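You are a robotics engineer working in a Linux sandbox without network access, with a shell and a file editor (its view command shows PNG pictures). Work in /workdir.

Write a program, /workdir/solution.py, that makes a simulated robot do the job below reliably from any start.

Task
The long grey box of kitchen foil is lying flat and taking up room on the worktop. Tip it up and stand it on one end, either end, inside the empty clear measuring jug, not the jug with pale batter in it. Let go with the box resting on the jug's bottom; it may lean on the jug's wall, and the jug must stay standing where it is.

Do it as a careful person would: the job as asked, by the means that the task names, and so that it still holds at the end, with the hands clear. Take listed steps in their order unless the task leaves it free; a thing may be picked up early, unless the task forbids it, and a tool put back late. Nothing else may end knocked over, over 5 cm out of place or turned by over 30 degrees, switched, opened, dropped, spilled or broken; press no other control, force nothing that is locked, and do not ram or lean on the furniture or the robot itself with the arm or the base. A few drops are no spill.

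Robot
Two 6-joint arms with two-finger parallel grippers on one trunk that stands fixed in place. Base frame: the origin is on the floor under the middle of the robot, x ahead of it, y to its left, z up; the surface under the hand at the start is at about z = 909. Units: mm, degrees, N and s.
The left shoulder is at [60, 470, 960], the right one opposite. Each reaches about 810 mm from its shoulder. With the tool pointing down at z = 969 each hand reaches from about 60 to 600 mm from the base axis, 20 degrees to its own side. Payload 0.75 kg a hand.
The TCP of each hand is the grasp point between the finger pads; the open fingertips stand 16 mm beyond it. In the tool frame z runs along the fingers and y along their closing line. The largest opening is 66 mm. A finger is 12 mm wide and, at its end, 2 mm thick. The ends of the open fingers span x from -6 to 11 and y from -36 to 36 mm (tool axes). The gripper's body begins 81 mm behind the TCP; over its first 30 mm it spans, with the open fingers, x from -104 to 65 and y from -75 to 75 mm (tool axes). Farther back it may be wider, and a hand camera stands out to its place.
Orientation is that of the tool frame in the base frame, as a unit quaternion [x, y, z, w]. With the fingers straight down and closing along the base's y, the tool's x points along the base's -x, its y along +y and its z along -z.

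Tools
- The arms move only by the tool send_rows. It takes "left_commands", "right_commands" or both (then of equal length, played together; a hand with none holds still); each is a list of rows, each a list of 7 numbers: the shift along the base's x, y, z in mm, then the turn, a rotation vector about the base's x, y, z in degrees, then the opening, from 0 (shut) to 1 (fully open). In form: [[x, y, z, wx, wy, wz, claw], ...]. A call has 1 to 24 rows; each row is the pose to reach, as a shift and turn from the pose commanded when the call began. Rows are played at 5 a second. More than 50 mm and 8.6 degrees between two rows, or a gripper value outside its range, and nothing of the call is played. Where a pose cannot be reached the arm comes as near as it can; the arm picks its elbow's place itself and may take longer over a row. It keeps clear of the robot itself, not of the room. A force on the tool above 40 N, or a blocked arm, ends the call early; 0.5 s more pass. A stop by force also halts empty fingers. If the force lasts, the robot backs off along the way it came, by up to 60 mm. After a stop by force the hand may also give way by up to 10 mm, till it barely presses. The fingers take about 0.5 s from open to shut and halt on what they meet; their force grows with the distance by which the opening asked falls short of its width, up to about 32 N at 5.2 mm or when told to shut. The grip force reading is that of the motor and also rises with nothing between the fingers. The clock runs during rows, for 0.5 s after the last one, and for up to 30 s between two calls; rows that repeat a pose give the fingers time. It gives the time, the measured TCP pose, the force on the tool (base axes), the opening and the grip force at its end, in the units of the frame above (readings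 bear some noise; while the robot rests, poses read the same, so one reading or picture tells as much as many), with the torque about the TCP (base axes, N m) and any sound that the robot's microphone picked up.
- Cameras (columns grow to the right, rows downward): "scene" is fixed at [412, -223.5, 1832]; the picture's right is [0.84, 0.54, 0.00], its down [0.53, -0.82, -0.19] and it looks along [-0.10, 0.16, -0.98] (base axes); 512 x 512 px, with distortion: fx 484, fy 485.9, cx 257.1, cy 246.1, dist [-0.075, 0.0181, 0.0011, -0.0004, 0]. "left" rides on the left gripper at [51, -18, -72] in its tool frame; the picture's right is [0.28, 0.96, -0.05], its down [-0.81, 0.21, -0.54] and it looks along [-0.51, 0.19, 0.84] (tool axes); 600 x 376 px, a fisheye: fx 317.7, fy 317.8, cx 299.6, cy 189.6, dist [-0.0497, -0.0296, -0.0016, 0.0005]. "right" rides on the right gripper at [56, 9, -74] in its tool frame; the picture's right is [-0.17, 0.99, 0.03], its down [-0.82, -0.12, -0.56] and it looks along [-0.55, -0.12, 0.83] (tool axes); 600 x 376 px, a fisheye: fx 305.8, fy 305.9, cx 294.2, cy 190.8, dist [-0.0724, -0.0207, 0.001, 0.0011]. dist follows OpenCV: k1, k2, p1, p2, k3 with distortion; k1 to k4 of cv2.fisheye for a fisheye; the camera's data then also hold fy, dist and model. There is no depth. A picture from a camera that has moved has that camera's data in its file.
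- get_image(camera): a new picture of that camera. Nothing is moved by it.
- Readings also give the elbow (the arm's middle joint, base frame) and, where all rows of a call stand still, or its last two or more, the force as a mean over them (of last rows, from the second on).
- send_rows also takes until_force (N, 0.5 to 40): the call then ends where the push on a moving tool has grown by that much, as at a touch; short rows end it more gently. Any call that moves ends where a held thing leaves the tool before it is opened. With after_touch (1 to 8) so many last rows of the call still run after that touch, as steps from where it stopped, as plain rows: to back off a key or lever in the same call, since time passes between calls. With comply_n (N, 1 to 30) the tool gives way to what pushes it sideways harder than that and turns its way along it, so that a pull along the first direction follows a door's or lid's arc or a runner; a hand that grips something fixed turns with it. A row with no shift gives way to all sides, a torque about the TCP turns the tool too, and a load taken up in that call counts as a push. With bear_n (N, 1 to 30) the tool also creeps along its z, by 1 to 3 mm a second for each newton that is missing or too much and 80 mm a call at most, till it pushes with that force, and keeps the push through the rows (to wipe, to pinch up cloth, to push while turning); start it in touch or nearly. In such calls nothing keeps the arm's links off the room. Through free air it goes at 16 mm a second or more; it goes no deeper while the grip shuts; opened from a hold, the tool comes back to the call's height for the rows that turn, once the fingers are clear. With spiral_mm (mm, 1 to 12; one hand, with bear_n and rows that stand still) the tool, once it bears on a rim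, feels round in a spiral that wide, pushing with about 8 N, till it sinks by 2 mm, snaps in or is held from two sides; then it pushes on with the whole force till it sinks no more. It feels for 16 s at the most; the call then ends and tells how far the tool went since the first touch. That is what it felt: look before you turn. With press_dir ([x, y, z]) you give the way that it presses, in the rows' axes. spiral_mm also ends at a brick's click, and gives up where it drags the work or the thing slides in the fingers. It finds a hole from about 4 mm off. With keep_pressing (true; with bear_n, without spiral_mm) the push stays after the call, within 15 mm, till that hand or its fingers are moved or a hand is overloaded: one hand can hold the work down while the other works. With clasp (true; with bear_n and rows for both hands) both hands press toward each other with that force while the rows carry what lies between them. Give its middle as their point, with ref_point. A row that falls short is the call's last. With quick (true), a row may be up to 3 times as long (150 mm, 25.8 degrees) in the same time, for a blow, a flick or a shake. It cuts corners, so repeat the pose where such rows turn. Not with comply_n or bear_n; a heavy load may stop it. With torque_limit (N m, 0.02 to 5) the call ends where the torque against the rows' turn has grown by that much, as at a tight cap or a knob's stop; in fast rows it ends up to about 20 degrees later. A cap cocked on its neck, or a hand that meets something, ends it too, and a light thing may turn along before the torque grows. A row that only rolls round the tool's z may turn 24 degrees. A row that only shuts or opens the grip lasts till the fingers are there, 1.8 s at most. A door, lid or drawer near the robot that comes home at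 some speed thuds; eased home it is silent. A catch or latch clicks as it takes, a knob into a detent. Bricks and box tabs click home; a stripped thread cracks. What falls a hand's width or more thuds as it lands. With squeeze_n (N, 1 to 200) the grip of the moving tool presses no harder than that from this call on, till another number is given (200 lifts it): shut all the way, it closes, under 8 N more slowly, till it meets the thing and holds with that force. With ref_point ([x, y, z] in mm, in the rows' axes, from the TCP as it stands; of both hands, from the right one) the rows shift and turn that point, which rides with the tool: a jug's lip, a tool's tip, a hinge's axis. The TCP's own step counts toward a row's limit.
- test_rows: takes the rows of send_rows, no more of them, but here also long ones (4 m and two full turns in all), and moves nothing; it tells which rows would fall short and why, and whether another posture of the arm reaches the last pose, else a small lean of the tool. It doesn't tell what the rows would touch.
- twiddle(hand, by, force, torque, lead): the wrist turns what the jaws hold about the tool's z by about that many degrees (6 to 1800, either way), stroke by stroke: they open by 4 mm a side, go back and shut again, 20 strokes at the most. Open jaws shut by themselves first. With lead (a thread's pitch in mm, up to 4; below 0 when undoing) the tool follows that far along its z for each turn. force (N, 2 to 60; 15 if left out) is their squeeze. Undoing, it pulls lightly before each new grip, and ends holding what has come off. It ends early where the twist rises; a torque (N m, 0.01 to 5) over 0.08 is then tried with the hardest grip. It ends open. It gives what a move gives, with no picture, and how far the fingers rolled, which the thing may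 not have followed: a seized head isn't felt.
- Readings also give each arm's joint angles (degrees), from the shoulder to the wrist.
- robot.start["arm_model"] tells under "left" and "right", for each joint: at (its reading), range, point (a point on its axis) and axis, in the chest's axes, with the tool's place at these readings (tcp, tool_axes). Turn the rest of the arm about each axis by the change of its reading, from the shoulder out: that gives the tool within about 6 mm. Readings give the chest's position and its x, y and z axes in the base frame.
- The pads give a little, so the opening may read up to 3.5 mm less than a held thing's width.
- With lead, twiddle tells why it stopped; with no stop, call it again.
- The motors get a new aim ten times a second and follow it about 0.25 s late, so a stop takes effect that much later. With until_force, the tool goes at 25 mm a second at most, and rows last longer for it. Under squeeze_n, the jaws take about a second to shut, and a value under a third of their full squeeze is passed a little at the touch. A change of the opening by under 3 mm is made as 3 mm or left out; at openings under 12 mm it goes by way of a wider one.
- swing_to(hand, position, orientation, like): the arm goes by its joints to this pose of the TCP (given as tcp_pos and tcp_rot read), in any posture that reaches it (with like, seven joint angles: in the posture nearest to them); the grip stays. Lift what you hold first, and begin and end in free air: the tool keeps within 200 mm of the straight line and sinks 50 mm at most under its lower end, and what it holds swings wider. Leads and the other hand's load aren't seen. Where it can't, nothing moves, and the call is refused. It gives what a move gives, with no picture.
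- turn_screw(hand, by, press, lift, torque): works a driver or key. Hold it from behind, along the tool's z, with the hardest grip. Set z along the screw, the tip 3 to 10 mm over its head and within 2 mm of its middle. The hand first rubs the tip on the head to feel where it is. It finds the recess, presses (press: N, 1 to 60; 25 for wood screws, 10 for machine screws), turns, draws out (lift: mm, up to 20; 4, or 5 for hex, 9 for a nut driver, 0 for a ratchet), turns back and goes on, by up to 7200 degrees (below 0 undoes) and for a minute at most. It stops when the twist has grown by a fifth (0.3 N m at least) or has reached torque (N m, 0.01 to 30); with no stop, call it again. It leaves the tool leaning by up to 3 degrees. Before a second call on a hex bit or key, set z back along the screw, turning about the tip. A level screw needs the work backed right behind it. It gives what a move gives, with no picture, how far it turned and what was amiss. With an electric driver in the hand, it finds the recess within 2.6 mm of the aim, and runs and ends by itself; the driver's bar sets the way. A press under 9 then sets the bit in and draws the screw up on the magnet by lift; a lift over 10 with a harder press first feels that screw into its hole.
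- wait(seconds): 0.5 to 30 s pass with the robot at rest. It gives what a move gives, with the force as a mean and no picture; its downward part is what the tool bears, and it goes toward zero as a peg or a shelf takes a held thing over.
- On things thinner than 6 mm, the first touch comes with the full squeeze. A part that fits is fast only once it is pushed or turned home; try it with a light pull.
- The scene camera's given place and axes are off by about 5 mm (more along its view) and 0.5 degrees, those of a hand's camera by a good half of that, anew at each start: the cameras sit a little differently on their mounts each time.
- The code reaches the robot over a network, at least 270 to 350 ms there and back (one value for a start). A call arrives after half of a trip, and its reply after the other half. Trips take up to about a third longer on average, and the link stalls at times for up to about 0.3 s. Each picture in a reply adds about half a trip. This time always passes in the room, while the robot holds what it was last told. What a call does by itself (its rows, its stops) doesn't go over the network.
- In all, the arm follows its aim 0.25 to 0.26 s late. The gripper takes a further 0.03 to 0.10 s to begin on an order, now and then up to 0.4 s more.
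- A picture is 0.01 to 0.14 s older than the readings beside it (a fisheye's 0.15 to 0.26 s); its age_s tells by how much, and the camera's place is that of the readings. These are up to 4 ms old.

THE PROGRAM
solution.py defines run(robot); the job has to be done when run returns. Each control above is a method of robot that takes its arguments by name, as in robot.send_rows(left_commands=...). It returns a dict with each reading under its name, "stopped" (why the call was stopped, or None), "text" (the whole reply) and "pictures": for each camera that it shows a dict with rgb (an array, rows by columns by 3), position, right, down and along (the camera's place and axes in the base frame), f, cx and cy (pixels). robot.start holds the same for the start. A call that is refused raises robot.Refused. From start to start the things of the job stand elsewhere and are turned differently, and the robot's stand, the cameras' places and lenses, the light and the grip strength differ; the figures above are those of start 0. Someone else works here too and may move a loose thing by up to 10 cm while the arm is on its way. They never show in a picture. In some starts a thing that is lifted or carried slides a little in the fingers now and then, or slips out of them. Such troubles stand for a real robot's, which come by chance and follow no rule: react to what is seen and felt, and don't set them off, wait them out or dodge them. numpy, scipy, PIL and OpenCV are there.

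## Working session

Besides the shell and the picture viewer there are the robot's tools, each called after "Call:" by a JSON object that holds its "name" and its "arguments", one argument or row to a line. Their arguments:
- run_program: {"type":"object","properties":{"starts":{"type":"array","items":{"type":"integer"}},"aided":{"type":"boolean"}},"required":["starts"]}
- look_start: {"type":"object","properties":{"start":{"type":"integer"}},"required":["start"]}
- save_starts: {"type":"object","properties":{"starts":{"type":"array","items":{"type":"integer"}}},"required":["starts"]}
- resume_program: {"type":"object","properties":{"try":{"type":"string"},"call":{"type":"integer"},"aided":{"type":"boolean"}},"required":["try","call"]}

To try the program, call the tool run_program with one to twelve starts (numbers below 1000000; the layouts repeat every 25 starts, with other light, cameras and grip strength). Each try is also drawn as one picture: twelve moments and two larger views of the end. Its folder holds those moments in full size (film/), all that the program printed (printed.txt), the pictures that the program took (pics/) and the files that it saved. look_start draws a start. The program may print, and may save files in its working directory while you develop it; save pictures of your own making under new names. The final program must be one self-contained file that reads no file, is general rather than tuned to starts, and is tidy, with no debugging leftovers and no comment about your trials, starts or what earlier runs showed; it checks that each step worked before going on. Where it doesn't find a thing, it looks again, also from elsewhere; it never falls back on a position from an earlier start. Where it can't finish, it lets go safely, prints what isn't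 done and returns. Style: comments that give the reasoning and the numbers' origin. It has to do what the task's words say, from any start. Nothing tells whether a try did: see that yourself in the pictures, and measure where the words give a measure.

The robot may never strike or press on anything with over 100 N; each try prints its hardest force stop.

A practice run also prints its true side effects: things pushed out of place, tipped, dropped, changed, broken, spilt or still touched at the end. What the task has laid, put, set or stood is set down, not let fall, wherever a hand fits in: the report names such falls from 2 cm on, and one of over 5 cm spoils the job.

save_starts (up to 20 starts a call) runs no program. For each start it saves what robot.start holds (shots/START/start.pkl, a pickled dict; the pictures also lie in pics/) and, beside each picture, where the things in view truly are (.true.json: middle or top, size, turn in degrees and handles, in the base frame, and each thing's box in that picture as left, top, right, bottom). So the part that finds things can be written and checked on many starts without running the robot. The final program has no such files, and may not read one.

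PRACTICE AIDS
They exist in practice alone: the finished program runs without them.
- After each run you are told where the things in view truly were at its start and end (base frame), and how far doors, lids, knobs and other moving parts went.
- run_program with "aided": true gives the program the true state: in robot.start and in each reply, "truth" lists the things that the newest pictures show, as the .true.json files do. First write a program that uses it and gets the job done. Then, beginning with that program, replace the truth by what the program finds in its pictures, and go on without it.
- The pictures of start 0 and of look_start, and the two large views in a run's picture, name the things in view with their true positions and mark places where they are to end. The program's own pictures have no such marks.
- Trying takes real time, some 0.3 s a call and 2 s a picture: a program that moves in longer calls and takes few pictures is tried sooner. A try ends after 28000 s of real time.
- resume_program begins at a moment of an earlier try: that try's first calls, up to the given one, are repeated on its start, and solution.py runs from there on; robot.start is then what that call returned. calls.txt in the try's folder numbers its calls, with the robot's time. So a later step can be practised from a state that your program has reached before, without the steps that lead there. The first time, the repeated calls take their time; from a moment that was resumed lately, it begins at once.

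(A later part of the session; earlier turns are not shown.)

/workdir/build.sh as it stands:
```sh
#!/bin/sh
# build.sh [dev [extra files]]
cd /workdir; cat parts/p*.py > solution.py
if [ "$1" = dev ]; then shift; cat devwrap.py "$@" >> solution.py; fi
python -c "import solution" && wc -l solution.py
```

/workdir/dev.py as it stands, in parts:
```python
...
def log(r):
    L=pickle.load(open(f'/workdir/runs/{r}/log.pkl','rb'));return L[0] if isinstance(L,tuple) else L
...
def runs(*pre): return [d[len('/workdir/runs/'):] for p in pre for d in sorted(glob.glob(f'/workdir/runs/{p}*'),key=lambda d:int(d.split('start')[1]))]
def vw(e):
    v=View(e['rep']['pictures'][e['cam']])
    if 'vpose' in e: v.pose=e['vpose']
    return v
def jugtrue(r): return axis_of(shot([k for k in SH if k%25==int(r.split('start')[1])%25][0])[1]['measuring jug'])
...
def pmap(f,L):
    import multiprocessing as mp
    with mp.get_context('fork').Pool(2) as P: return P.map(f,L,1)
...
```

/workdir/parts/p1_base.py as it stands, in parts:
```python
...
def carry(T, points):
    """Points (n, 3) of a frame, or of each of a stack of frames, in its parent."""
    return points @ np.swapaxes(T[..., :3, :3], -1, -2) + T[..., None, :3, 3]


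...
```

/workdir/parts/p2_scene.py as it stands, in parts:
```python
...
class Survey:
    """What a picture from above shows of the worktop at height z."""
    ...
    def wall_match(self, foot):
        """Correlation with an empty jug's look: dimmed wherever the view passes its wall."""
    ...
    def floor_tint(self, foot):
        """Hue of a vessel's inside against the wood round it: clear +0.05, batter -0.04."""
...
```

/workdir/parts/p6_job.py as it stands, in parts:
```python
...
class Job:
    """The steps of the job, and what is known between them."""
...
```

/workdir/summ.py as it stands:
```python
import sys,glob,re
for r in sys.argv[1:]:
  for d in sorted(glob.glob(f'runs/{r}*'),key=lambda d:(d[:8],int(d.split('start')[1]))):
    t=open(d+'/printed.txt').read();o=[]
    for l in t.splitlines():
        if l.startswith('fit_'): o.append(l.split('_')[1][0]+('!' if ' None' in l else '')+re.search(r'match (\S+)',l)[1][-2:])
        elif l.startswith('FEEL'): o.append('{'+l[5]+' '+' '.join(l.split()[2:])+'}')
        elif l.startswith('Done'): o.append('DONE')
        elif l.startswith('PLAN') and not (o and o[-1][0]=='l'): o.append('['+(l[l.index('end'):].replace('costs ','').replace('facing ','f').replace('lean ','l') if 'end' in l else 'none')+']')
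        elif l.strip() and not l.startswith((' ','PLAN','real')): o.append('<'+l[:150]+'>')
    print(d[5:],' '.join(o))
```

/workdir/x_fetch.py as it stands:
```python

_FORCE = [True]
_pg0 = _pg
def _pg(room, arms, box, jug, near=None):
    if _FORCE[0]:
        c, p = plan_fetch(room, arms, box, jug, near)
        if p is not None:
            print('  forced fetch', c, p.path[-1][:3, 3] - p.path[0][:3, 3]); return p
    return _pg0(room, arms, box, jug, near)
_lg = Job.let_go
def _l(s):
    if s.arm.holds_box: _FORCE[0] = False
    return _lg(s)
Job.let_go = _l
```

```bash
cd /workdir && python summ.py 013; grep -E "forced|pic |PLAN|FEEL|Setback" runs/013_start9/printed.txt | cut -c1-170; sed -n 1,60p runs/013_start33/printed.txt | cut -c1-190
```

```text
013_start4 [end 96 s -100 tilt 0 0.0 0.0 0.0 FETCH] l94 l96 {F 11 8 10 7} [end -88 s 80 tilt 0 0.0 0.0 0.6 f38 l12] l95 l94 {F 9 9 8 9} h91 j63 h96 u63 u61 {F 7 11 9 7 9} u50 {T 15 6 0 -0} u50 DONE
013_start9 [end 76 s -80 tilt 0 0.0 0.0 0.0 FETCH] l95 l!75 <Setback: the box is no longer where it was> [end 76 s -80 tilt 0 0.0 0.0 0.0 FETCH] l94 l95 {F 9 7 11 8} [end -104 s 80 tilt 0 0.0 0.0 1.2 f35 l18] l95 l94 l94 {F 10 9 9} h89 j54 h94 u59 u58 {F 7 11 10 9} u56 {T 11 10 7 3 -2 1} u52 DONE
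013_start18 [end 84 s -100 tilt 0 0.0 0.0 0.0 FETCH] l92 l!92 <Setback: the box is no longer where it was> [end 84 s -100 tilt 0 0.0 0.0 0.0 FETCH] l94 l95 {F 9 7 9 8} [end -100 s 80 tilt 0 0.0 0.0 1.1 f29 l18] l95 l94 l93 {F 8 9 8 7} h92 j59 h95 u63 u60 {F 9 9 7 8} u53 {T 8 8 1 1} u53 DONE
013_start33 [end 108 s 100 tilt 0 0.1 0.1 0.0 FETCH] l94 l92 {F 11 4 8 10} [end -72 s 80 tilt 0 0.0 0.0 0.6 f37 l12] l92 l83 l94 l95 {F 10 7 8 10} h93 j62 h96 u63 u65 {F 11 11 7 8} u63 {T 9 10 1 -1} u65 DONE
  pic 0 scene ([493.0, -155.0, 931.0], 74.0, 0, [908.0, 953.0])
  forced fetch 3.2324135673580674 [-70.   0.   0.]
PLAN right [ 490.  -146.   932.5] jug [480. 138. 910.] t 3.9 end 76 s -80 tilt 0 costs 0.0 0.0 0.0 FETCH
  pic 2 right ([493.0, -155.0, 931.0], 74.0, 0, [908.0, 953.0])
  forced fetch 3.229327233847633 [-70.   0.   0.]
PLAN right [ 492.3 -155.3  930.9] jug [480.  138.  908.4] t 2.6 end 74 s -60 tilt 0 costs 0.0 0.0 0.0 FETCH
  pic 6 right ([445.0, -110.0, 931.0], 76.0, 0, [908.0, 953.0])
Setback: the box is no longer where it was
  pic 9 scene ([445.0, -110.0, 931.0], 76.0, 0, [908.0, 953.0])
  forced fetch 3.1014864751537115 [-49.5 -49.5   0. ]
PLAN right [446.  -98.  932.5] jug [480. 140. 910.] t 2.4 end 76 s -80 tilt 0 costs 0.0 0.0 0.0 FETCH
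  pic 11 right ([445.0, -110.0, 931.0], 76.0, 0, [908.0, 953.0])
  forced fetch 3.069508647609025 [-49.5 -49.5   0. ]
PLAN right [ 443.2 -108.9  930.6] jug [480.  140.  908.1] t 2.7 end 75 s -60 tilt 0 costs 0.0 0.0 0.0 FETCH
  pic 15 right ([445.0, -110.0, 931.0], 76.0, 0, [908.0, 953.0])
  forced fetch 3.0766182810946265 [-49.5 -49.5   0. ]
PLAN right [ 444.2 -108.   931.4] jug [480.  140.  908.9] t 2.8 end 75 s -60 tilt 0 costs 0.0 0.0 0.0 FETCH
FEEL False 9 7 11 8
  pic 23 right ([445.0, -109.0, 931.0], 76.0, 0, [908.0, 953.0])
  pic 26 scene ([397.0, -159.0, 931.0], 75.0, 0, [908.0, 953.0])
PLAN right [ 398.  -150.   932.5] jug [480. 138. 910.] t 0.5 end -104 s 80 tilt 0 costs 0.0 0.0 1.2 facing 35 lean 18
  pic 28 right ([397.0, -159.0, 931.0], 75.0, 0, [908.0, 953.0])
PLAN right [ 398.  -150.8  932.6] jug [480.  138.  910.1] t 0.3 end -104 s 80 tilt 0 costs 0.0 0.0 1.2 facing 35 lean 18
  pic 32 right ([397.0, -159.0, 931.0], 75.0, 0, [908.0, 953.0])
PLAN right [ 396.3 -156.2  931.4] jug [480.  138.  908.9] t 0.3 end -104 s 80 tilt 0 costs 0.0 0.0 1.2 facing 35 lean 18
  pic 34 right ([397.0, -159.0, 931.0], 75.0, 0, [908.0, 953.0])
PLAN right [ 396.2 -156.2  931.2] jug [480.  138.  908.7] t 0.3 end -104 s 80 tilt 0 costs 0.0 0.0 1.2 facing 35 lean 18
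FEEL False 10 9 9
  pic 41 right ([398.0, -159.0, 931.0], 76.0, 0, [908.0, 953.0])
  pic 43 right ([430.0, -43.0, 1063.0], -167.0, 87, [941.0, 1184.0])
  pic 45 scene ([430.0, -43.0, 1063.0], -167.0, 87, [941.0, 1184.0])
  pic 46 left ([430.0, -43.0, 1063.0], -167.0, 87, [941.0, 1184.0])
  pic 49 right ([416.0, -33.0, 1210.0], 54.0, 107, [1087.0, 1333.0])
  pic 52 left ([465.0, 103.0, 1205.0], 53.0, 106, [1082.0, 1328.0])
  pic 55 left ([461.0, 112.0, 1193.0], 56.0, 104, [1069.0, 1316.0])
FEEL False 7 11 10 9
  pic 62 left ([471.0, 123.0, 1118.0], 51.0, 95, [996.0, 1240.0])
FEEL True 11 10 7 3 -2 1
  pic 72 left ([479.0, 136.0, 1032.0], -55.0, 90, [912.0, 1152.0])
  swing_to r n0 t2.1 [331.2, -469.2, 1166.0] [  0.  -28.7  99.7   0.2  85.6  -0.2] F [9.9, 0.8, 10.4] w 65.9  
  swing_to l n0 t4.3 [330.8, 468.5, 1166.8] [  0.3 -29.   99.9   0.   85.4   0.4] F [8.4, -1.3, 10.7] w 65.9  
  pic 0 scene ([483.0, -174.0, 926.0], 106.0, 0, [903.0, 948.0])
  forced fetch 2.817348553498641 [-70.   0.   0.]
PLAN right [ 474.  -178.   932.5] jug [444. 124. 910.] t 2.4 end 108 s 100 tilt 0 costs 0.1 0.1 0.0 FETCH
  swing_to r n0 t10.9 [444.3, -84.0, 1119.3] [ 45.1  30.8  35.4   0.   94.7 116.9] F [-19.2, -20.1, -15.4] w 65.9  
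  send_rows r n4 t12.5 [444.4, -81.6, 1047.2] [ 45.3  33.2  44.4   0.1  91.  117.4] F [4.2, 3.3, 7.7] w 65.9  
    err [0.9 1.9 0.2] way [ 1.  1.  1.  0. -1.  1.] q-sent [-0.1  0.9 -1.1  0.1  0.8 -0.2]
  pic 2 right ([483.0, -174.0, 926.0], 106.0, 0, [903.0, 948.0])
fit_lying_box [ 490.3 -173.7  918.8] [ -0.   -0.  108.8] match 0.94 t 0.4
  forced fetch 3.3392542546137656 [-70.   0.   0.]
PLAN right [ 490.3 -173.7  918.8] jug [444.  124.  896.3] t 3.2 end 108 s 100 tilt 0 costs 0.4 0.3 0.0 FETCH
  send_rows r n3 t17.2 [459.1, -81.0, 1013.1] [ 44.3  37.   44.    0.   89.5 115.7] F [-14.5, -13.1, -5.3] w 65.9  
    err [ 0.6 -1.5  0.5] way [-1.  1. -1. -1. -1. -1.] q-sent [0.  0.3 0.6 0.3 0.2 0.2]
  send_rows r n3 t18.7 [458.4, -77.9, 975.4] [ 44.6  40.9  44.1  -0.1  89.7 115.6] F [-7.1, -6.6, -0.2] w 65.9  
    err [-0.3  1.3 -3.2] way [ 0.5  1.   1.  -1.  -0.4 -1. ] q-sent [-0.1  0.9 -0.7  0.2  0.3  0.1]
  pic 6 right ([483.0, -174.0, 926.0], 106.0, 0, [903.0, 948.0])
fit_lying_box [ 489.3 -175.2  919.9] [ -0.  -0. 109.] match 0.92 t 0.4
  forced fetch 3.2602654966690596 [-70.   0.   0.]
PLAN right [ 489.3 -175.2  919.9] jug [444.  124.  897.4] t 2.0 end 108 s 100 tilt 0 costs 0.4 0.3 0.0 FETCH
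  send_rows r n2 t22.9 [456.1, -80.5, 970.4] [ 44.6  40.5  45.7  -0.2  89.2 115.5] F [22.5, 23.5, 6.3] w 65.9  
    err [-1.   0.4 -2. ] way [-1. -1.  1.  0. -1. -1.] q-sent [ 0.3  3.2 -0.7 -0.2  0.6  0.1]
  send_rows r n2 t24.2 [457.9, -80.6, 959.2] [ 44.3  41.6  45.8   0.3  88.8 115.2] F [-20.6, -19.5, -6.5] w 65.9  
    err [ 0.7  0.4 -2.1] way [-1.  1.  1.  1. -1. -1.] q-sent [ 0.2  1.4 -0.7 -0.1  0.4 -0.1]
  send_rows r n2 t25.4 [457.9, -82.4, 955.8] [ 44.3  41.8  46.1  -0.1  88.8 115.7] F [3.3, 1.3, 5.6] w 65.9  
    err [ 0.9 -1.3  5.3] way [ 0.3  1.   0.8 -1.   1.   1. ] q-sent [-0.1  0.7 -0.3  0.2 -0.2 -0.2]
  send_rows r n2 t26.7 [455.6, -80.4, 947.6] [ 44.6  42.7  45.9  -0.1  89.  115.3] F [-14.7, -14.1, -3.3] w 65.9  
    err [-1.2  0.6  0.6] way [ 1.  1. -1.  0.  1. -1.] q-sent [-0.1  0.5  0.6 -0.1 -0.2  0. ]
  send_rows r n2 t27.9 [456.3, -81.0, 938.8] [ 44.4  43.8  45.7   0.2  89.1 115.4] F [-14.2, -14.4, -2.6] w 65.9  
    err [-0.6  0.  -1. ] way [-0.7  1.  -1.   1.   1.   0.3] q-sent [ 0.2  0.6  0.7 -0.1 -0.2 -0.2]
FEEL False 11 4 8 10
  send_rows r n2 t29.2 [458.2, -81.5, 926.6] [ 44.4  45.2  45.3  -0.2  89.1 115.6] F [-4.9, -5.1, 2.9] w 65.9  
    err [ 0.9 -0.5  2.5] way [-0.5  1.  -1.  -1.   1.   0.7] q-sent [ 0.1  0.2  0.9  0.1 -0.4 -0.1]
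  send_rows r n3 t31.9 [458.6, -81.9, 924.2] [ 44.4  45.8  44.6  -0.3  89.6 115.6] F [-9.0, -8.9, 0.1] w 43.9  
  pic 14 right ([483.0, -174.0, 926.0], 106.0, 0, [903.0, 948.0])
  send_rows r n8 t34.8 [386.3, -81.3, 924.0] [ 50.   32.6  68.3   0.   78.8 121.2] F [16.9, 18.6, 2.2] w 43.9  
    err [-0.8 -0.4 -0. ] way [ 1. -1.  1.  1. -1.  1.] q-sent [-0.1  2.5  0.  -0.4 -0.1  0. ]
  send_rows r n3 t36.5 [384.6, -81.6, 922.6] [ 50.1  32.5  68.7   0.1  78.6 121.3] F [14.3, 14.5, -0.3] w 65.7  
  send_rows r n7 t38.7 [383.2, -81.0, 1038.0] [ 50.2  20.9  66.3   0.4  80.2 121.3] F [7.9, 9.3, 0.7] w 65.7  
    err [-1.7  1.3  5.7] way [ 0.7 -1.  -1.   1.   1.   0.7] q-sent [0.2 2.4 0.1 0.  0.4 0.2]
  swing_to r n0 t41.4 [332.3, -468.8, 1166.6] [  0.4 -28.7  99.7  -0.1  85.2   0.2] F [10.4, 1.4, 8.0] w 65.7  
  pic 17 scene ([411.0, -173.0, 926.0], 106.0, 0, [903.0, 948.0])
PLAN right [ 402.  -178.   932.5] jug [444. 124. 910.] t 0.6 end -72 s 80 tilt 0 costs 0.0 0.0 0.6 facing 37 lean 12
  swing_to r n0 t45.6 [424.4, -256.8, 1119.7] [ 30.4  -3.3  85.9  -0.3  73.  -77.1] F [-11.4, -7.8, -8.2] w 65.7  
  send_rows r n4 t47.2 [427.3, -252.6, 1046.6] [ 30.4   3.1  90.2   0.5  71.8 -78.1] F [0.3, 0.0, 5.5] w 65.7  
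    err [ 0.2  1.6 -0.7] way [ 1.  1.  1.  1. -1. -1.] q-sent [-0.1  0.   0.3  0.  -0.2 -0.1]
  pic 19 right ([411.0, -173.0, 926.0], 106.0, 0, [903.0, 948.0])
fit_lying_box [ 410.1 -187.3  933.2] [ -0.   -0.  109.1] match 0.92 t 0.4
PLAN right [ 410.1 -187.3  933.2] jug [444.  124.  910.7] t 0.3 end -70 s 80 tilt 0 costs 0.0 0.0 0.6 facing 37 lean 12
  send_rows r n2 t49.7 [436.4, -265.4, 1027.9] [ 28.7   5.7  89.8  -0.5  72.7 -79.9] F [-14.6, -7.5, -6.1] w 65.7  
    err [ 0.3 -2.5  0.8] way [-1.  1. -1. -1.  1. -1.] q-sent [ 0.1 -0.   1.1 -0.1 -0.2  0.3]
  send_rows r n3 t51.1 [437.2, -261.6, 992.0] [ 28.7   9.9  90.7   0.5  71.9 -80.4] F [2.4, 0.8, 7.4] w 65.7  
    err [ 1.   1.7 -0.4] way [-0.2  1.   1.   1.  -1.  -1. ] q-sent [-0.1  0.2 -0.   0.   0.1  0.1]
  pic 23 right ([411.0, -173.0, 926.0], 106.0, 0, [903.0, 948.0])
fit_lying_box [ 410.3 -178.7  921. ] [ -0.   -0.  109.7] match 0.83 t 0.5
PLAN right [ 410.3 -178.7  921. ] jug [444.  124.  898.5] t 0.3 end -70 s 80 tilt 0 costs 0.0 0.0 0.6 facing 29 lean 12
  send_rows r n2 t53.8 [437.2, -252.7, 979.4] [ 30.   11.4  91.1  -0.2  70.4 -79.7] F [2.5, 0.5, 6.8] w 65.7  
    err [-0.1  1.3 -1.2] way [ 1.  1.  1. -1. -1.  1.] q-sent [-0.   0.4 -0.1  0.2  0.1 -0.1]
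  pic 26 right ([411.0, -173.0, 926.0], 106.0, 0, [903.0, 948.0])
fit_lying_box [ 407.7 -170.3  920.6] [ -0.   -0.  109.5] match 0.94 t 0.5
```

View /workdir/runs/013_start33/film.png

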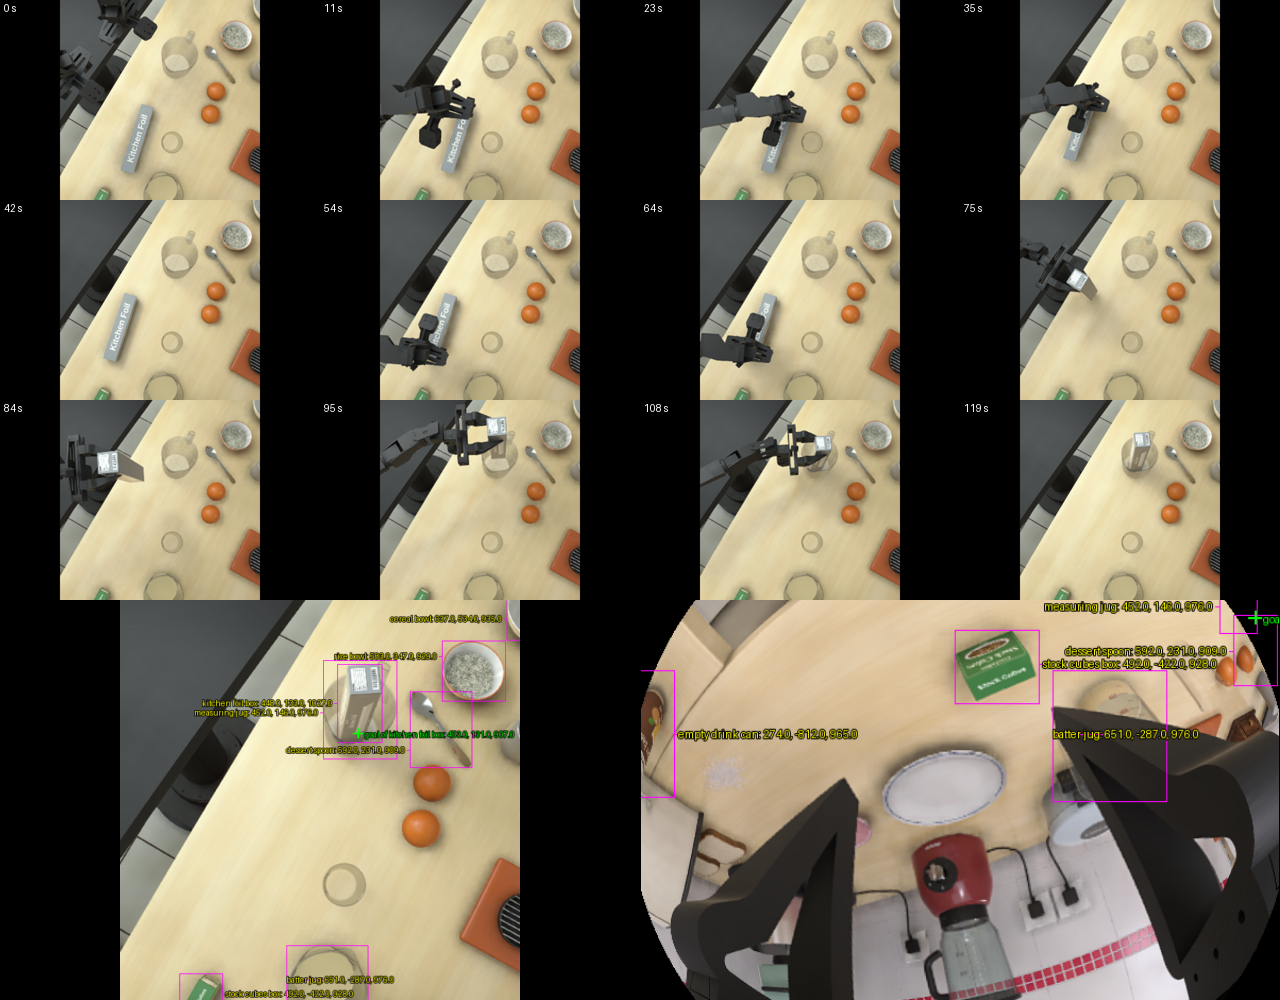

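```bash
cd /workdir
cat > x_blind.py <<'EOF'

_sv = Job.survey
def _s(s):
    S = _sv(s); S.lying_box = lambda *a: (None, 0.0); S.empty_jug = lambda: None
    return S
Job.survey = _s
EOF
./build.sh dev x_blind.py
```

```text
1379 solution.py
```

Call:
{"name": "run_program", "arguments": {
  "starts": [5,7,12,13,16,19],
  "aided": true
}}

```text
start 5: the program ran to its end; ended at 131 s after 68 calls; force stops 0; side effects: none; picture: runs/014_start5/film.png
truly, at the start (base frame, mm): kitchen foil box middle [501.0, -170.0, 933.0], turned 69.0 degrees; measuring jug top [512.0, 115.0, 915.0], turned 89.0 degrees; measuring jug middle [512.0, 129.0, 983.0], turned 89.0 degrees; tumbler middle [637.0, -139.0, 959.0], turned 141.0 degrees; stock cubes box middle [508.0, -436.0, 936.0], turned 116.0 degrees; orange half middle [636.0, 106.0, 928.0], turned 124.0 degrees; batter jug middle [670.0, -319.0, 983.0], turned -91.0 degrees; dessert spoon middle [680.0, 182.0, 917.0], turned 72.0 degrees
truly, at the end (base frame, mm): kitchen foil box middle [514.0, 115.0, 1035.0], turned -60.0 degrees; measuring jug top [512.0, 115.0, 915.0], turned 89.0 degrees; stock cubes box middle [508.0, -436.0, 936.0], turned 116.0 degrees; rice bowl middle [633.0, 367.0, 936.0], turned 102.0 degrees; empty drink can middle [248.0, -809.0, 968.0], turned 129.0 degrees; batter jug middle [670.0, -319.0, 983.0], turned -91.0 degrees; empty drink can middle [158.0, -806.0, 968.0], turned 89.0 degrees; measuring jug middle [512.0, 129.0, 983.0], turned 89.0 degrees
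truly, parts that move: waffle iron switch slides from 0 (shut) to 2 (open) mm: -0 at the start, -0 to -0 on the way, -0 at the end; preparation unit top drawer slides from 0 (shut) to 420 (open) mm: 0 at the start, 0 to 0 on the way, 0 at the end

start 7: the program ran to its end; ended at 241 s after 108 calls; force stops 0; side effects: none; picture: runs/014_start7/film.png
truly, at the start (base frame, mm): kitchen foil box middle [498.0, -228.0, 939.0], turned 79.0 degrees; measuring jug top [467.0, 69.0, 921.0], turned 97.0 degrees; measuring jug middle [466.0, 84.0, 989.0], turned 97.0 degrees; orange half middle [581.0, -39.0, 934.0], turned 150.0 degrees; tumbler middle [633.0, -121.0, 963.0], turned 78.0 degrees; stock cubes box middle [541.0, -467.0, 942.0], turned 64.0 degrees; rice bowl middle [546.0, 319.0, 942.0], turned 61.0 degrees; dessert spoon middle [645.0, 214.0, 923.0], turned 122.0 degrees; orange half middle [654.0, 73.0, 934.0], turned 136.0 degrees; batter jug middle [688.0, -337.0, 989.0], turned -83.0 degrees
truly, at the end (base frame, mm): kitchen foil box middle [469.0, 73.0, 1041.0], turned 121.0 degrees; measuring jug top [467.0, 69.0, 921.0], turned 97.0 degrees; stock cubes box middle [541.0, -467.0, 942.0], turned 64.0 degrees; rice bowl middle [546.0, 319.0, 942.0], turned 61.0 degrees; cereal bowl middle [629.0, 482.0, 948.0], turned 97.0 degrees; batter jug middle [688.0, -337.0, 989.0], turned -83.0 degrees
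truly, parts that move: waffle iron switch slides from 0 (shut) to 2 (open) mm: -0 at the start, -0 to -0 on the way, -0 at the end; waffle iron lid turns from 0 (shut) to 102 (open) degrees: -0 at the start, -0 to -0 on the way, -0 at the end; preparation unit top drawer slides from 0 (shut) to 420 (open) mm: 0 at the start, 0 to 0 on the way, 0 at the end

start 12: the program ran to its end; ended at 137 s after 68 calls; force stops 0; side effects: none; picture: runs/014_start12/film.png
truly, at the start (base frame, mm): kitchen foil box middle [467.0, -183.0, 937.0], turned 73.0 degrees; measuring jug top [476.0, 125.0, 918.0], turned 90.0 degrees; measuring jug middle [476.0, 139.0, 987.0], turned 90.0 degrees; stock cubes box middle [480.0, -413.0, 939.0], turned 137.0 degrees; orange half middle [593.0, -4.0, 932.0], turned 92.0 degrees; dessert spoon middle [602.0, 242.0, 920.0], turned 97.0 degrees; batter jug middle [649.0, -304.0, 987.0], turned -90.0 degrees; tumbler middle [675.0, -129.0, 964.0], turned 82.0 degrees; orange half middle [664.0, 126.0, 932.0], turned 42.0 degrees
truly, at the end (base frame, mm): kitchen foil box middle [475.0, 128.0, 1038.0], turned -58.0 degrees; measuring jug top [476.0, 125.0, 918.0], turned 90.0 degrees; stock cubes box middle [480.0, -413.0, 939.0], turned 137.0 degrees; rice bowl middle [605.0, 378.0, 939.0], turned 116.0 degrees; empty drink can middle [242.0, -807.0, 970.0], turned 130.0 degrees; batter jug middle [649.0, -304.0, 987.0], turned -90.0 degrees; measuring jug middle [476.0, 139.0, 987.0], turned 90.0 degrees; dessert spoon middle [602.0, 242.0, 920.0], turned 97.0 degrees; cereal bowl middle [683.0, 516.0, 946.0], turned 90.0 degrees; empty drink can middle [152.0, -807.0, 970.0], turned 90.0 degrees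; side plate middle [680.0, -574.0, 926.0], turned 90.0 degrees
truly, parts that move: waffle iron switch slides from 0 (shut) to 2 (open) mm: -0 at the start, -0 to -0 on the way, -0 at the end; preparation unit top drawer slides from 0 (shut) to 420 (open) mm: 0 at the start, 0 to 0 on the way, 0 at the end

start 13: the program ran to its end; ended at 131 s after 67 calls; force stops 0; side effects: none; picture: runs/014_start13/film.png
truly, at the start (base frame, mm): kitchen foil box middle [437.0, -262.0, 925.0], turned 71.0 degrees; measuring jug top [438.0, 52.0, 907.0], turned 89.0 degrees; measuring jug middle [439.0, 67.0, 975.0], turned 89.0 degrees; tumbler middle [569.0, -201.0, 951.0], turned 68.0 degrees; batter jug middle [598.0, -382.0, 975.0], turned -91.0 degrees; stock cubes box middle [430.0, -507.0, 928.0], turned 101.0 degrees; dessert spoon middle [604.0, 162.0, 909.0], turned 146.0 degrees; orange half middle [640.0, -77.0, 920.0], turned 122.0 degrees; orange half middle [649.0, 46.0, 920.0], turned 123.0 degrees; rice bowl middle [551.0, 293.0, 928.0], turned 42.0 degrees
truly, at the end (base frame, mm): kitchen foil box middle [431.0, 59.0, 1027.0], turned -66.0 degrees; measuring jug top [438.0, 52.0, 907.0], turned 89.0 degrees; stock cubes box middle [430.0, -507.0, 928.0], turned 101.0 degrees; batter jug middle [598.0, -382.0, 975.0], turned -91.0 degrees; rice bowl middle [551.0, 293.0, 928.0], turned 42.0 degrees; cereal bowl middle [658.0, 437.0, 934.0], turned 89.0 degrees; tumbler middle [569.0, -201.0, 951.0], turned 68.0 degrees; side plate middle [622.0, -653.0, 915.0], turned 89.0 degrees
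truly, parts that move: waffle iron switch slides from 0 (shut) to 2 (open) mm: -0 at the start, -0 to -0 on the way, -0 at the end; waffle iron lid turns from 0 (shut) to 102 (open) degrees: -0 at the start, -0 to -0 on the way, -0 at the end; preparation unit top drawer slides from 0 (shut) to 420 (open) mm: 0 at the start, 0 to 0 on the way, 0 at the end

start 16: the program ran to its end; ended at 237 s after 106 calls; force stops 0; side effects: none; picture: runs/014_start16/film.png
truly, at the start (base frame, mm): kitchen foil box middle [512.0, -321.0, 928.0], turned 102.0 degrees; measuring jug top [543.0, -13.0, 910.0], turned 83.0 degrees; measuring jug middle [545.0, 1.0, 978.0], turned 83.0 degrees; stock cubes box middle [471.0, -547.0, 931.0], turned 67.0 degrees; orange half middle [685.0, -186.0, 923.0], turned 104.0 degrees; tumbler middle [703.0, -298.0, 954.0], turned 35.0 degrees; batter jug middle [662.0, -460.0, 978.0], turned -97.0 degrees
truly, at the end (base frame, mm): kitchen foil box middle [545.0, -13.0, 1030.0], turned -111.0 degrees; measuring jug top [543.0, -13.0, 910.0], turned 83.0 degrees; stock cubes box middle [471.0, -547.0, 931.0], turned 67.0 degrees; batter jug middle [662.0, -460.0, 978.0], turned -97.0 degrees
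truly, parts that move: waffle iron switch slides from 0 (shut) to 2 (open) mm: -0 at the start, -0 to -0 on the way, -0 at the end; preparation unit top drawer slides from 0 (shut) to 420 (open) mm: 0 at the start, 0 to 0 on the way, 0 at the end

start 19: the program ran to its end; ended at 239 s after 105 calls; force stops 0; side effects: none; picture: runs/014_start19/film.png
truly, at the start (base frame, mm): kitchen foil box middle [524.0, -296.0, 926.0], turned 87.0 degrees; measuring jug top [535.0, 14.0, 907.0], turned 87.0 degrees; stock cubes box middle [507.0, -549.0, 928.0], turned 57.0 degrees; batter jug middle [680.0, -426.0, 976.0], turned -93.0 degrees; tumbler middle [710.0, -262.0, 953.0], turned 36.0 degrees; orange half middle [658.0, -141.0, 921.0], turned 51.0 degrees; measuring jug middle [536.0, 28.0, 976.0], turned 87.0 degrees; rice bowl middle [669.0, 213.0, 929.0], turned 115.0 degrees; cereal bowl middle [768.0, 390.0, 935.0], turned 87.0 degrees
truly, at the end (base frame, mm): kitchen foil box middle [536.0, 12.0, 1028.0], turned 15.0 degrees; measuring jug top [535.0, 14.0, 907.0], turned 87.0 degrees; stock cubes box middle [507.0, -549.0, 928.0], turned 57.0 degrees; batter jug middle [680.0, -426.0, 976.0], turned -93.0 degrees
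truly, parts that move: waffle iron switch slides from 0 (shut) to 2 (open) mm: -0 at the start, -0 to -0 on the way, -0 at the end; waffle iron lid turns from 0 (shut) to 102 (open) degrees: -0 at the start, -0 to -0 on the way, -0 at the end; preparation unit top drawer slides from 0 (shut) to 420 (open) mm: 0 at the start, 0 to 0 on the way, 0 at the end
```

```bash
cd /workdir && python summ.py 014; for s in 7 16 19; do echo == $s; grep -E "pic |PLAN|FEEL|Setback|fit_(up|ly|he)" runs/014_start$s/printed.txt | cut -c1-130 | awk '!(/pic/ && $4 $5 $6==p){print} /pic/{p=$4 $5 $6}'; done | cut -c1-140
```

```text
014_start5 j34 j26 j33 j28 j25 j32 j46 j23 j25 j29 j33 j39 j45 j38 j29 j29 j28 j33 j17 j20 j20 j20 j18 j24 j25 j42 j40 j27 j23 j24 j36 j31 j34 j35 j35 j16 j31 j30 j37 j27 j39 j38 j23 j38 j33 j34 j39 j26 j31 j41 j51 j30 j39 j38 j42 j42 j45 j41 j31 j30 j19 j44 j15 j21 j38 j53 j56 j20 j21 j35 j45 j44 j27 j31 j38 j33 j36 j37 j29 j19 j41 j38 j44 j31 j41 j31 j33 [end -111 s 80 tilt 0 0.0 0.0 1.1 f31 l18] l90 l94 l94 {F 7 9 7 10} h94 j60 h94 u57 u59 {F 8 10 6 7 7} u51 {T 25 7 -1 -0} u48 DONE
014_start7 j29 j24 j22 j18 j16 j28 j29 j34 j36 j21 j32 j33 j44 j47 j42 j27 j26 j35 j37 j16 j15 j19 j17 j19 j14 j26 j30 j21 j18 j24 j26 j32 j22 j27 j24 j20 j18 j17 j26 j29 j18 j15 j35 j53 j46 j21 j29 j49 j25 j42 j32 j29 j46 j31 j39 j43 j45 j32 j30 j34 j32 j33 j27 j27 j51 j29 j16 j28 j39 j50 j54 j26 j26 j29 j46 j35 j26 j23 j46 j27 j29 j23 j29 j22 j25 j16 j27 j19 j47 j31 j28 j43 j50 j52 j47 j31 <Setback: no hand can take the box from where it is to the jug> j30 j31 j21 j18 j16 j26 j29 j32 j36 j25 j30 j32 j44 j46 j39 j26 j32 j33 j34 j15 j17 j18 j21 j18 j15 j27 j28 j20 j18 j25 j29 j30 j23 j25 j24 j21 j17 j16 j30 j30 j17 j16 j35 j49 j44 j21 j30 j47 j22 j44 j31 j28 j43 j32 j37 j43 j45 j32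 j30 j34 j32 j32 j30 j28 j52 j29 j16 j30 j37 j50 j53 j27 j26 j29 j45 j37 j25 j24 j44 j31 j31 j25 j28 j19 j25 j16 j25 j19 j45 j29 j26 j44 j51 j51 j48 j29 [end -100 s 80 tilt 0 0.0 0.0 1.1 f26 l12] l94 l79 <Setback: the box is no longer where it was> j31 j24 j23 j24 j15 j26 j29 j32 j36 j21 j30 j30 j44 j46 j44 j31 j28 j33 j32 j19 j20 j20 j23 j22 j29 j29 j30 j23 j22 j25 j29 j32 j22 j22 j24 j29 j19 j18 j26 j29 j17 j18 j35 j51 j46 j21 j28 j49 j22 j44 j31 j28 j43 j32 j37 j42 j44 j33 j33 j36 j31 j32 j30 j28 j51 j29 j16 j30 j38 j50 j53 j26 j27 j30 j45 j35 j25 j24 j45 j28 j28 j24 j28 j23 j25 j14 j28 j20 j47 j29 j26 j44 j51 j52 j47 j31 [end -100 s 80 tilt 0 0.0 0.0 0.5 f25 l12] l93 l95 {F 10 9 8 10} h94 j59 h95 u53 u58 {F 5 6 8 8 9} u58 {T 7 10 5 -1 1} u55 DONE
014_start12 j39 j26 j22 j25 j38 j47 j18 j27 j31 j42 j42 j40 j26 j27 j32 j32 j19 j22 j20 j26 j39 j30 j40 j22 j33 j43 j30 j31 j28 j30 j19 j21 j23 j27 j18 j35 j44 j51 j23 j35 j51 j24 j35 j30 j30 j38 j40 j29 j37 j39 j47 j24 j38 j35 j32 j35 j33 j27 j28 j34 j44 j31 j23 j40 j52 j60 j25 j39 j40 j40 j44 j27 j39 j34 j29 j34 j31 j26 j24 j21 j15 j15 j27 j19 j28 j34 j33 j29 j40 j46 j36 j37 [end -111 s 80 tilt 0 0.0 0.0 1.9 f35 l18] l94 l91 l94 {F 9 9 8 9} h92 j61 h94 u59 u59 {F 4 7 7 9 10} u59 {T 9 12 3 1 -0} u51 DONE
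014_start13 j40 j35 j34 j29 j32 j24 j45 j45 j45 j23 j31 j33 j30 j30 j31 j29 j31 j30 j34 j15 j20 j20 j35 j31 j29 j32 j32 j36 j36 j26 j28 j27 j33 j32 j29 j33 j15 j12 j28 j49 j36 j22 j26 j37 j58 j40 j31 j34 j31 j45 j25 j27 j20 j38 j30 j32 j23 j31 j39 j44 j23 j30 j20 j32 j28 j26 j31 j30 j24 j39 j50 j36 j30 j27 j24 j34 j40 j36 j35 j35 j64 j58 j41 j28 j44 j31 j33 j31 j33 j27 j28 j30 j15 j31 j46 j48 j16 j24 j38 j47 j19 j25 [end -104 s 80 tilt 0 0.0 0.0 0.4 f19 l6] l94 l94 {F 8 8 7 10} h90 j51 h95 u47 u54 u52 {F 3 9 8 10 10} u56 {T 7 9 4 1 0} u52 DONE
014_start16 j45 j33 j22 j19 j31 j34 j27 j26 j25 j26 j34 j39 j39 j26 j38 j27 j33 j36 j47 j16 j11 j20 j17 j18 j23 j26 j34 j36 j34 j28 j25 j34 j37 j41 j24 j29 j31 j23 j31 j13 j23 j35 j33 j42 j36 j37 j17 j21 j26 j19 j29 j28 j26 j25 j41 j43 j28 j31 j31 j22 j21 j18 j16 j23 j24 j27 j20 j15 j27 j23 j33 j41 j18 j32 j45 j26 j24 j28 j34 j21 j48 j41 j36 j40 j46 j41 [end 104 s 80 tilt 20 0.0 0.0 0.9 f64 l12] l86 l78 <Setback: the box is no longer where it was> j44 j32 j22 j21 j29 j32 j31 j27 j25 j26 j35 j42 j44 j28 j45 j31 j33 j37 j49 j19 j20 j19 j18 j19 j21 j25 j36 j37 j35 j32 j26 j33 j34 j41 j23 j28 j34 j22 j32 j13 j25 j33 j31 j41 j32 j36 j16 j17 j27 j20 j29 j28 j27 j25 j43 j43 j31 j33 j32 j26 j22 j19 j15 j25 j26 j27 j19 j15 j27 j25 j34 j42 j22 j34 j41 j24 j28 j25 j34 j19 j47 j40 j36 j39 j40 <Setback: no camera shows the empty jug> j43 j33 j23 j21 j30 j33 j31 j27 j24 j30 j39 j43 j43 j28 j46 j32 j37 j50 j17 j19 j17 j17 j18 j22 j25 j31 j37 j34 j30 j24 j32 j36 j41 j23 j31 j30 j24 j30 j12 j24 j32 j34 j36 j37 j37 j13 j18 j23 j18 j28 j28 j27 j24 j40 j40 j30 j28 j29 j24 j22 j21 j13 j25 j28 j28 j20 j14 j29 j26 j38 j43 j17 j32 j41 j25 j28 j28 j33 j22 j45 j42 j36 j39 j40 j40 [end -80 s 70 tilt 10 0.0 0.0 1.0 f15 l12] l89 l94 {F 8 11 7 10} h89 j53 h90 u53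 u58 {F 5 9 7 8} u54 {T 9 8 4 -1 -1} u56 DONE
014_start19 j21 j22 j20 j26 j35 j29 j28 j26 j23 j32 j45 j42 j25 j30 j31 j35 j35 j33 j19 j13 j20 j21 j25 j20 j39 j23 j29 j29 j43 j36 j26 j27 j25 j29 j32 j25 j20 j28 j34 j44 j26 j45 j23 j30 j20 j28 j29 j27 j25 j41 j43 j44 j33 j29 j27 j18 j41 j29 j23 j26 j20 j39 j42 j38 j48 j47 j36 j26 j31 j32 j21 j16 j31 j22 j20 j44 j38 j34 j43 <Setback: no camera shows the empty jug> j17 j20 j17 j27 j35 j30 j30 j25 j22 j26 j43 j39 j28 j26 j35 j33 j33 j33 j22 j16 j18 j21 j26 j20 j38 j28 j28 j29 j43 j35 j26 j25 j25 j31 j34 j24 j21 j30 j34 j43 j24 j45 j24 j28 j15 j29 j28 j27 j27 j38 j45 j45 j32 j30 j28 j16 j39 j26 j23 j28 j19 j38 j40 j35 j45 j43 j36 j25 j32 j32 j20 j17 j29 j22 j22 j44 j36 j33 j45 [end -96 s 70 tilt 10 0.0 0.0 1.2 f18 l12] l94 l93 <Setback: the box is no longer where it was> j18 j20 j19 j27 j33 j32 j31 j25 j23 j27 j40 j43 j24 j26 j35 j35 j34 j34 j15 j15 j21 j21 j17 j20 j38 j23 j27 j25 j40 j36 j26 j35 j23 j29 j33 j25 j20 j27 j34 j43 j28 j47 j23 j30 j17 j30 j28 j25 j27 j37 j43 j43 j33 j30 j27 j17 j36 j28 j24 j27 j19 j38 j40 j38 j43 j44 j36 j26 j34 j31 j23 j19 j30 j22 j21 j43 j38 j31 j41 [end -96 s 80 tilt 0 0.0 0.0 0.5 f17 l12] l93 l94 {F 9 8 9 7} h80 j53 h94 u59 u60 {F 9 8 8 9} u56 {T 8 8 0 0} u51 DONE
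== 7
  pic 0 scene ([498.0, -228.0, 939.0], 79.0, 0, [917.0, 962.0])
Setback: no hand can take the box from where it is to the jug
PLAN right [ 514.  -218.   932.5] jug [467.4  93.3 910. ] t 0.5 end -100 s 80 tilt 0 costs 0.0 0.0 1.1 facing 26 lean 12
fit_lying_box [ 497.  -226.2  945.7] [ 0.  -0.  80.4] match 0.94 t 0.4
PLAN right [ 497.  -226.2  945.7] jug [467.4  93.3 923.2] t 0.4 end -99 s 80 tilt 10 costs 0.0 0.0 0.8 facing 26 lean 18
  pic 215 right ([446.0, -242.0, 939.0], 79.0, 0, [917.0, 962.0])
fit_lying_box [ 444.8 -236.7  943. ] [ 0. -0. 80.] match 0.79 t 0.5
Setback: the box is no longer where it was
PLAN right [ 462.  -230.   932.5] jug [469.8  73.8 910. ] t 0.6 end -100 s 80 tilt 0 costs 0.0 0.0 0.5 facing 25 lean 12
fit_lying_box [ 444.8 -239.2  946.1] [ 0.  -0.  80.6] match 0.93 t 0.4
PLAN right [ 444.8 -239.2  946.1] jug [469.8  73.8 923.6] t 0.3 end -99 s 80 tilt 0 costs 0.0 0.0 0.5 facing 25 lean 12
fit_lying_box [ 444.3 -239.   944.5] [ 0.  -0.  80.6] match 0.95 t 0.4
PLAN right [ 444.3 -239.   944.5] jug [469.8  73.8 922. ] t 0.3 end -99 s 80 tilt 0 costs 0.0 0.0 0.5 facing 25 lean 12
FEEL False 10 9 8 10
  pic 336 right ([448.0, -242.0, 939.0], 80.0, 0, [917.0, 962.0])
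  pic 338 right ([477.0, -133.0, 1078.0], 129.0, 89, [957.0, 1199.0])
fit_held_box [ 0.3 -1.2  2.7] [ 0.2  0.  -0.5] match 0.94 t 0.8
  pic 344 right ([467.0, -96.0, 1233.0], 58.0, 102, [1109.0, 1357.0])
fit_held_box [-0.  -0.1  0.5] [ 0.7 -0.1 -0.1] match 0.95 t 0.8
  pic 347 left ([473.0, 47.0, 1224.0], 62.0, 101, [1100.0, 1348.0])
fit_upright_box [16.8 -0.2  6.7] [ 1.2  0.7 -1.1] match 0.53 t 0.7
  pic 351 left ([457.0, 52.0, 1199.0], 59.0, 99, [1076.0, 1323.0])
fit_upright_box [18.7 -1.1  7.4] [ 0.6 -0.2 -1.6] match 0.58 t 0.7
FEEL False 5 6 8 8 9
  pic 359 left ([463.0, 62.0, 1129.0], 80.0, 94, [1006.0, 1251.0])
fit_upright_box [17.7  1.2  7.8] [ 0.7 -0.1 -0.6] match 0.58 t 0.7
FEEL True 7 10 5 -1 1
  pic 368 left ([469.0, 73.0, 1041.0], 121.0, 90, [921.0, 1161.0])
fit_upright_box [ 0.7  4.4 -1.2] [ 0.2 -0.5  0.5] match 0.55 t 1.2
== 16
  pic 0 scene ([512.0, -321.0, 928.0], 102.0, 0, [906.0, 951.0])
PLAN right [ 498.  -338.   932.5] jug [548.9   4.6 910. ] t 2.6 end 104 s 80 tilt 20 costs 0.0 0.0 0.9 facing 64 lean 12
fit_lying_box [ 511.9 -324.7  928.9] [ -0.   -0.  101.5] match 0.86 t 0.4
PLAN right [ 511.9 -324.7  928.9] jug [548.9   4.6 906.4] t 0.5 end 101 s 80 tilt 20 costs 0.0 0.0 0.9 facing 64 lean 12
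  pic 100 right ([446.0, -293.0, 928.0], 103.0, 0, [906.0, 951.0])
fit_lying_box [ 446.  -295.9  936.4] [  0.   -0.1 102.3] match 0.78 t 0.4
Setback: the box is no longer where it was
Setback: no camera shows the empty jug
PLAN right [ 434.  -306.   932.5] jug [565.5  -3.3 910. ] t 1.0 end -80 s 70 tilt 10 costs 0.0 0.0 1.0 facing 15 lean 12
fit_lying_box [ 445.  -291.3  925.5] [  0.   -0.  103.2] match 0.89 t 0.5
PLAN right [ 445.  -291.3  925.5] jug [565.5  -3.3 903. ] t 0.5 end -76 s 70 tilt 10 costs 0.0 0.0 0.9 facing 15 lean 12
fit_lying_box [ 443.3 -290.   926.2] [ -0.    0.  103.3] match 0.94 t 0.5
PLAN right [ 443.3 -290.   926.2] jug [565.5  -3.3 903.7] t 0.5 end -76 s 70 tilt 10 costs 0.0 0.0 0.9 facing 15 lean 12
FEEL False 8 11 7 10
  pic 304 right ([445.0, -292.0, 929.0], 102.0, 0, [906.0, 951.0])
  pic 306 right ([430.0, -178.0, 1055.0], 1.0, 96, [933.0, 1178.0])
fit_held_box [-1.1 -1.4  8.3] [-3.1  9.2  2.5] match 0.89 t 0.8
  pic 309 left ([429.0, -177.0, 1056.0], 1.0, 96, [933.0, 1178.0])
  pic 312 right ([463.0, -147.0, 1214.0], 41.0, 102, [1091.0, 1337.0])
fit_held_box [-0.4  0.6 -0.8] [ 1.7 -0.6 -2. ] match 0.90 t 0.7
  pic 315 left ([546.0, -19.0, 1206.0], 47.0, 102, [1082.0, 1329.0])
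fit_upright_box [21.1 11.1  2.8] [ 0.9 -1.   4.9] match 0.53 t 0.9
  pic 318 left ([526.0, -22.0, 1186.0], 45.0, 99, [1063.0, 1310.0])
fit_upright_box [20.2  9.9  1.8] [ 1.2 -0.3  5. ] match 0.58 t 0.8
FEEL False 5 9 7 8
  pic 325 left ([536.0, -16.0, 1117.0], 40.0, 94, [995.0, 1239.0])
fit_upright_box [17.3 13.7  2.3] [ 1.1 -0.2  5.4] match 0.54 t 0.9
FEEL True 9 8 4 -1 -1
  pic 334 left ([545.0, -13.0, 1030.0], -111.0, 90, [910.0, 1150.0])
fit_upright_box [ 6.4 -5.  -4.1] [ 0.1  0.2 -0.9] match 0.56 t 1.2
== 19
  pic 0 scene ([524.0, -296.0, 926.0], 87.0, 0, [903.0, 948.0])
Setback: no camera shows the empty jug
PLAN right [ 506.  -298.   932.5] jug [543.8  28.3 910. ] t 0.9 end -96 s 70 tilt 10 costs 0.0 0.0 1.2 facing 18 lean 12
fit_lying_box [ 530.4 -292.1  916.8] [-0.   0.  86.1] match 0.94 t 0.4
PLAN right [ 530.4 -292.1  916.8] jug [543.8  28.3 894.3] t 0.5 end -93 s 70 tilt 10 costs 0.2 0.2 0.9 facing 18 lean 12
  pic 181 right ([552.0, -215.0, 926.0], 87.0, 0, [903.0, 948.0])
fit_lying_box [ 557.5 -209.6  915.8] [-0.  0. 86.] match 0.93 t 0.4
Setback: the box is no longer where it was
PLAN right [ 534.  -222.   932.5] jug [537.4  10.4 910. ] t 0.4 end -96 s 80 tilt 0 costs 0.0 0.0 0.5 facing 17 lean 12
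fit_lying_box [ 557.6 -215.4  914.1] [-0.   0.  86.1] match 0.93 t 0.5
PLAN right [ 557.6 -215.4  914.1] jug [537.4  10.4 891.6] t 0.3 end -93 s 80 tilt 0 costs 0.0 0.1 0.4 facing 17 lean 6
fit_lying_box [ 556.5 -213.7  915.6] [-0.   0.  85.7] match 0.94 t 0.5
PLAN right [ 556.5 -213.7  915.6] jug [537.4  10.4 893.1] t 0.3 end -94 s 80 tilt 0 costs 0.0 0.2 0.4 facing 17 lean 6
FEEL False 9 8 9 7
  pic 285 right ([554.0, -215.0, 926.0], 87.0, 0, [903.0, 949.0])
  pic 287 right ([557.0, -148.0, 1039.0], 176.0, 85, [917.0, 1162.0])
fit_held_box [-4.9 -2.3 15.4] [-1.1 -2.2  1.2] match 0.80 t 0.8
  pic 293 right ([537.0, -149.0, 1203.0], 28.0, 94, [1081.0, 1324.0])
fit_held_box [-0.6 -0.9  1.5] [-0.9 -1.4 -0.7] match 0.94 t 0.7
  pic 296 left ([513.0, -3.0, 1199.0], 41.0, 94, [1077.0, 1321.0])
fit_upright_box [ -7.1 -13.1  -5.9] [-0.3  2.3 -1.4] match 0.59 t 0.8
  pic 299 left ([517.0, 11.0, 1184.0], 28.0, 96, [1061.0, 1306.0])
fit_upright_box [ -7.6 -12.3  -8. ] [-0.2  2.3 -0.9] match 0.60 t 0.8
FEEL False 9 8 8 9
  pic 306 left ([523.0, 15.0, 1112.0], 13.0, 93, [991.0, 1233.0])
fit_upright_box [-14.4  -8.9  -4.6] [-1.3  1.5  3.3] match 0.56 t 0.8
FEEL True 8 8 0 0
  pic 314 left ([536.0, 12.0, 1028.0], 15.0, 90, [907.0, 1148.0])
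fit_upright_box [ 0.8 -2.5 -1.7] [ 0.8  2.5 -1.4] match 0.51 t 1.3
```

```bash
cd /workdir
cat > t20.py <<'EOF'
from dev import *
def one(r):
    L=log(r);J=jugtrue(r);S0=Survey(vw(next(e for e in L if e['kind']=='pic')),910.);cache={};good=[];bad=[]
    for e in L:
        if e['kind']=='fit_jug' and e['out'][1]>0.36 and abs(e['args'][0][2]-910)<1e-6:
            k=id(e['rep'])
            if k not in cache: cache[k]=Survey(vw(e),910.,front=S0.front)
            S=cache[k];f=carry(e['out'][0],e['args'][0][None])[0];d=np.linalg.norm((f-J)[:2]);t=S.floor_tint(f);w=S.wall_match(f)
            (good if d<50 else bad).append((e['out'][1]+w,e['out'][1],t,d))
    fm=lambda X:' '.join('%.0f/%.0f/%.0f/%.0f'%(100*a,100*b,100*c,d) for a,b,c,d in X)
    print(r,'good',fm(sorted(good)[::-1][:10]),'\n   bad',fm(sorted([b for b in bad if 0<b[2]<.06])[::-1][:6]),'\n   bad any tint',fm(sorted(bad)[::-1][:3]),flush=True)
pmap(one,runs('014'))
EOF
python t20.py
```

```text
014_start5 good 54/56/0/21 52/53/-0/25 40/44/-0/32 36/41/-0/27 31/38/-0/33 29/37/-0/31 18/41/-0/21 18/44/1/8 9/38/0/23 
   bad 46/37/0/306 39/46/1/458 36/38/2/91 28/51/0/381 27/38/0/466 7/38/0/275 
   bad any tint 61/39/-1/123 61/38/-0/128 58/40/-1/89
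014_start7 good 59/53/1/23 57/54/1/5 57/51/1/23 56/53/1/5 56/53/1/5 56/49/1/24 55/52/1/3 55/52/-0/9 55/49/1/33 55/49/1/32 
   bad 47/44/4/442 47/47/4/451 46/46/4/450 46/46/4/450 46/44/4/449 44/44/4/449 
   bad any tint 47/44/4/442 47/47/4/451 46/46/4/450
014_start12 good 51/60/4/11 51/51/3/36 50/51/3/36 39/44/3/48 38/52/1/22 36/46/4/12 30/40/3/19 30/44/1/22 24/44/3/12 
   bad 42/40/1/191 40/39/0/167 36/40/1/484 36/36/1/194 
   bad any tint 80/39/-3/680 64/40/-5/153 63/40/-5/156
014_start13 good 52/50/-1/25 50/58/-1/34 47/48/-1/30 46/49/-1/39 45/39/-1/33 43/47/-0/26 42/46/-0/24 40/40/-1/34 39/45/-1/33 29/38/-1/37 
   bad 46/45/2/500 45/45/2/501 33/40/4/604 
   bad any tint 77/58/-7/174 71/64/-6/192 60/45/-2/422
014_start16 good 49/42/0/25 46/36/-0/43 46/36/-0/42 46/40/0/25 45/41/0/26 42/46/0/19 40/41/0/21 40/40/1/19 40/40/0/19 39/37/0/23 
   bad 42/44/1/465 41/43/0/463 40/43/0/461 39/42/1/463 38/41/1/467 37/45/2/623 
   bad any tint 61/50/-5/383 59/49/-4/382 58/47/-9/383
014_start19 good 52/38/0/36 51/38/0/36 47/36/0/35 42/45/1/17 41/44/1/19 40/43/1/10 40/44/1/10 40/44/1/21 40/45/1/4 40/40/1/13 
   bad 41/43/0/409 34/37/0/415 34/43/0/405 
   bad any tint 64/45/7/248 63/48/8/247 62/47/8/245
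```

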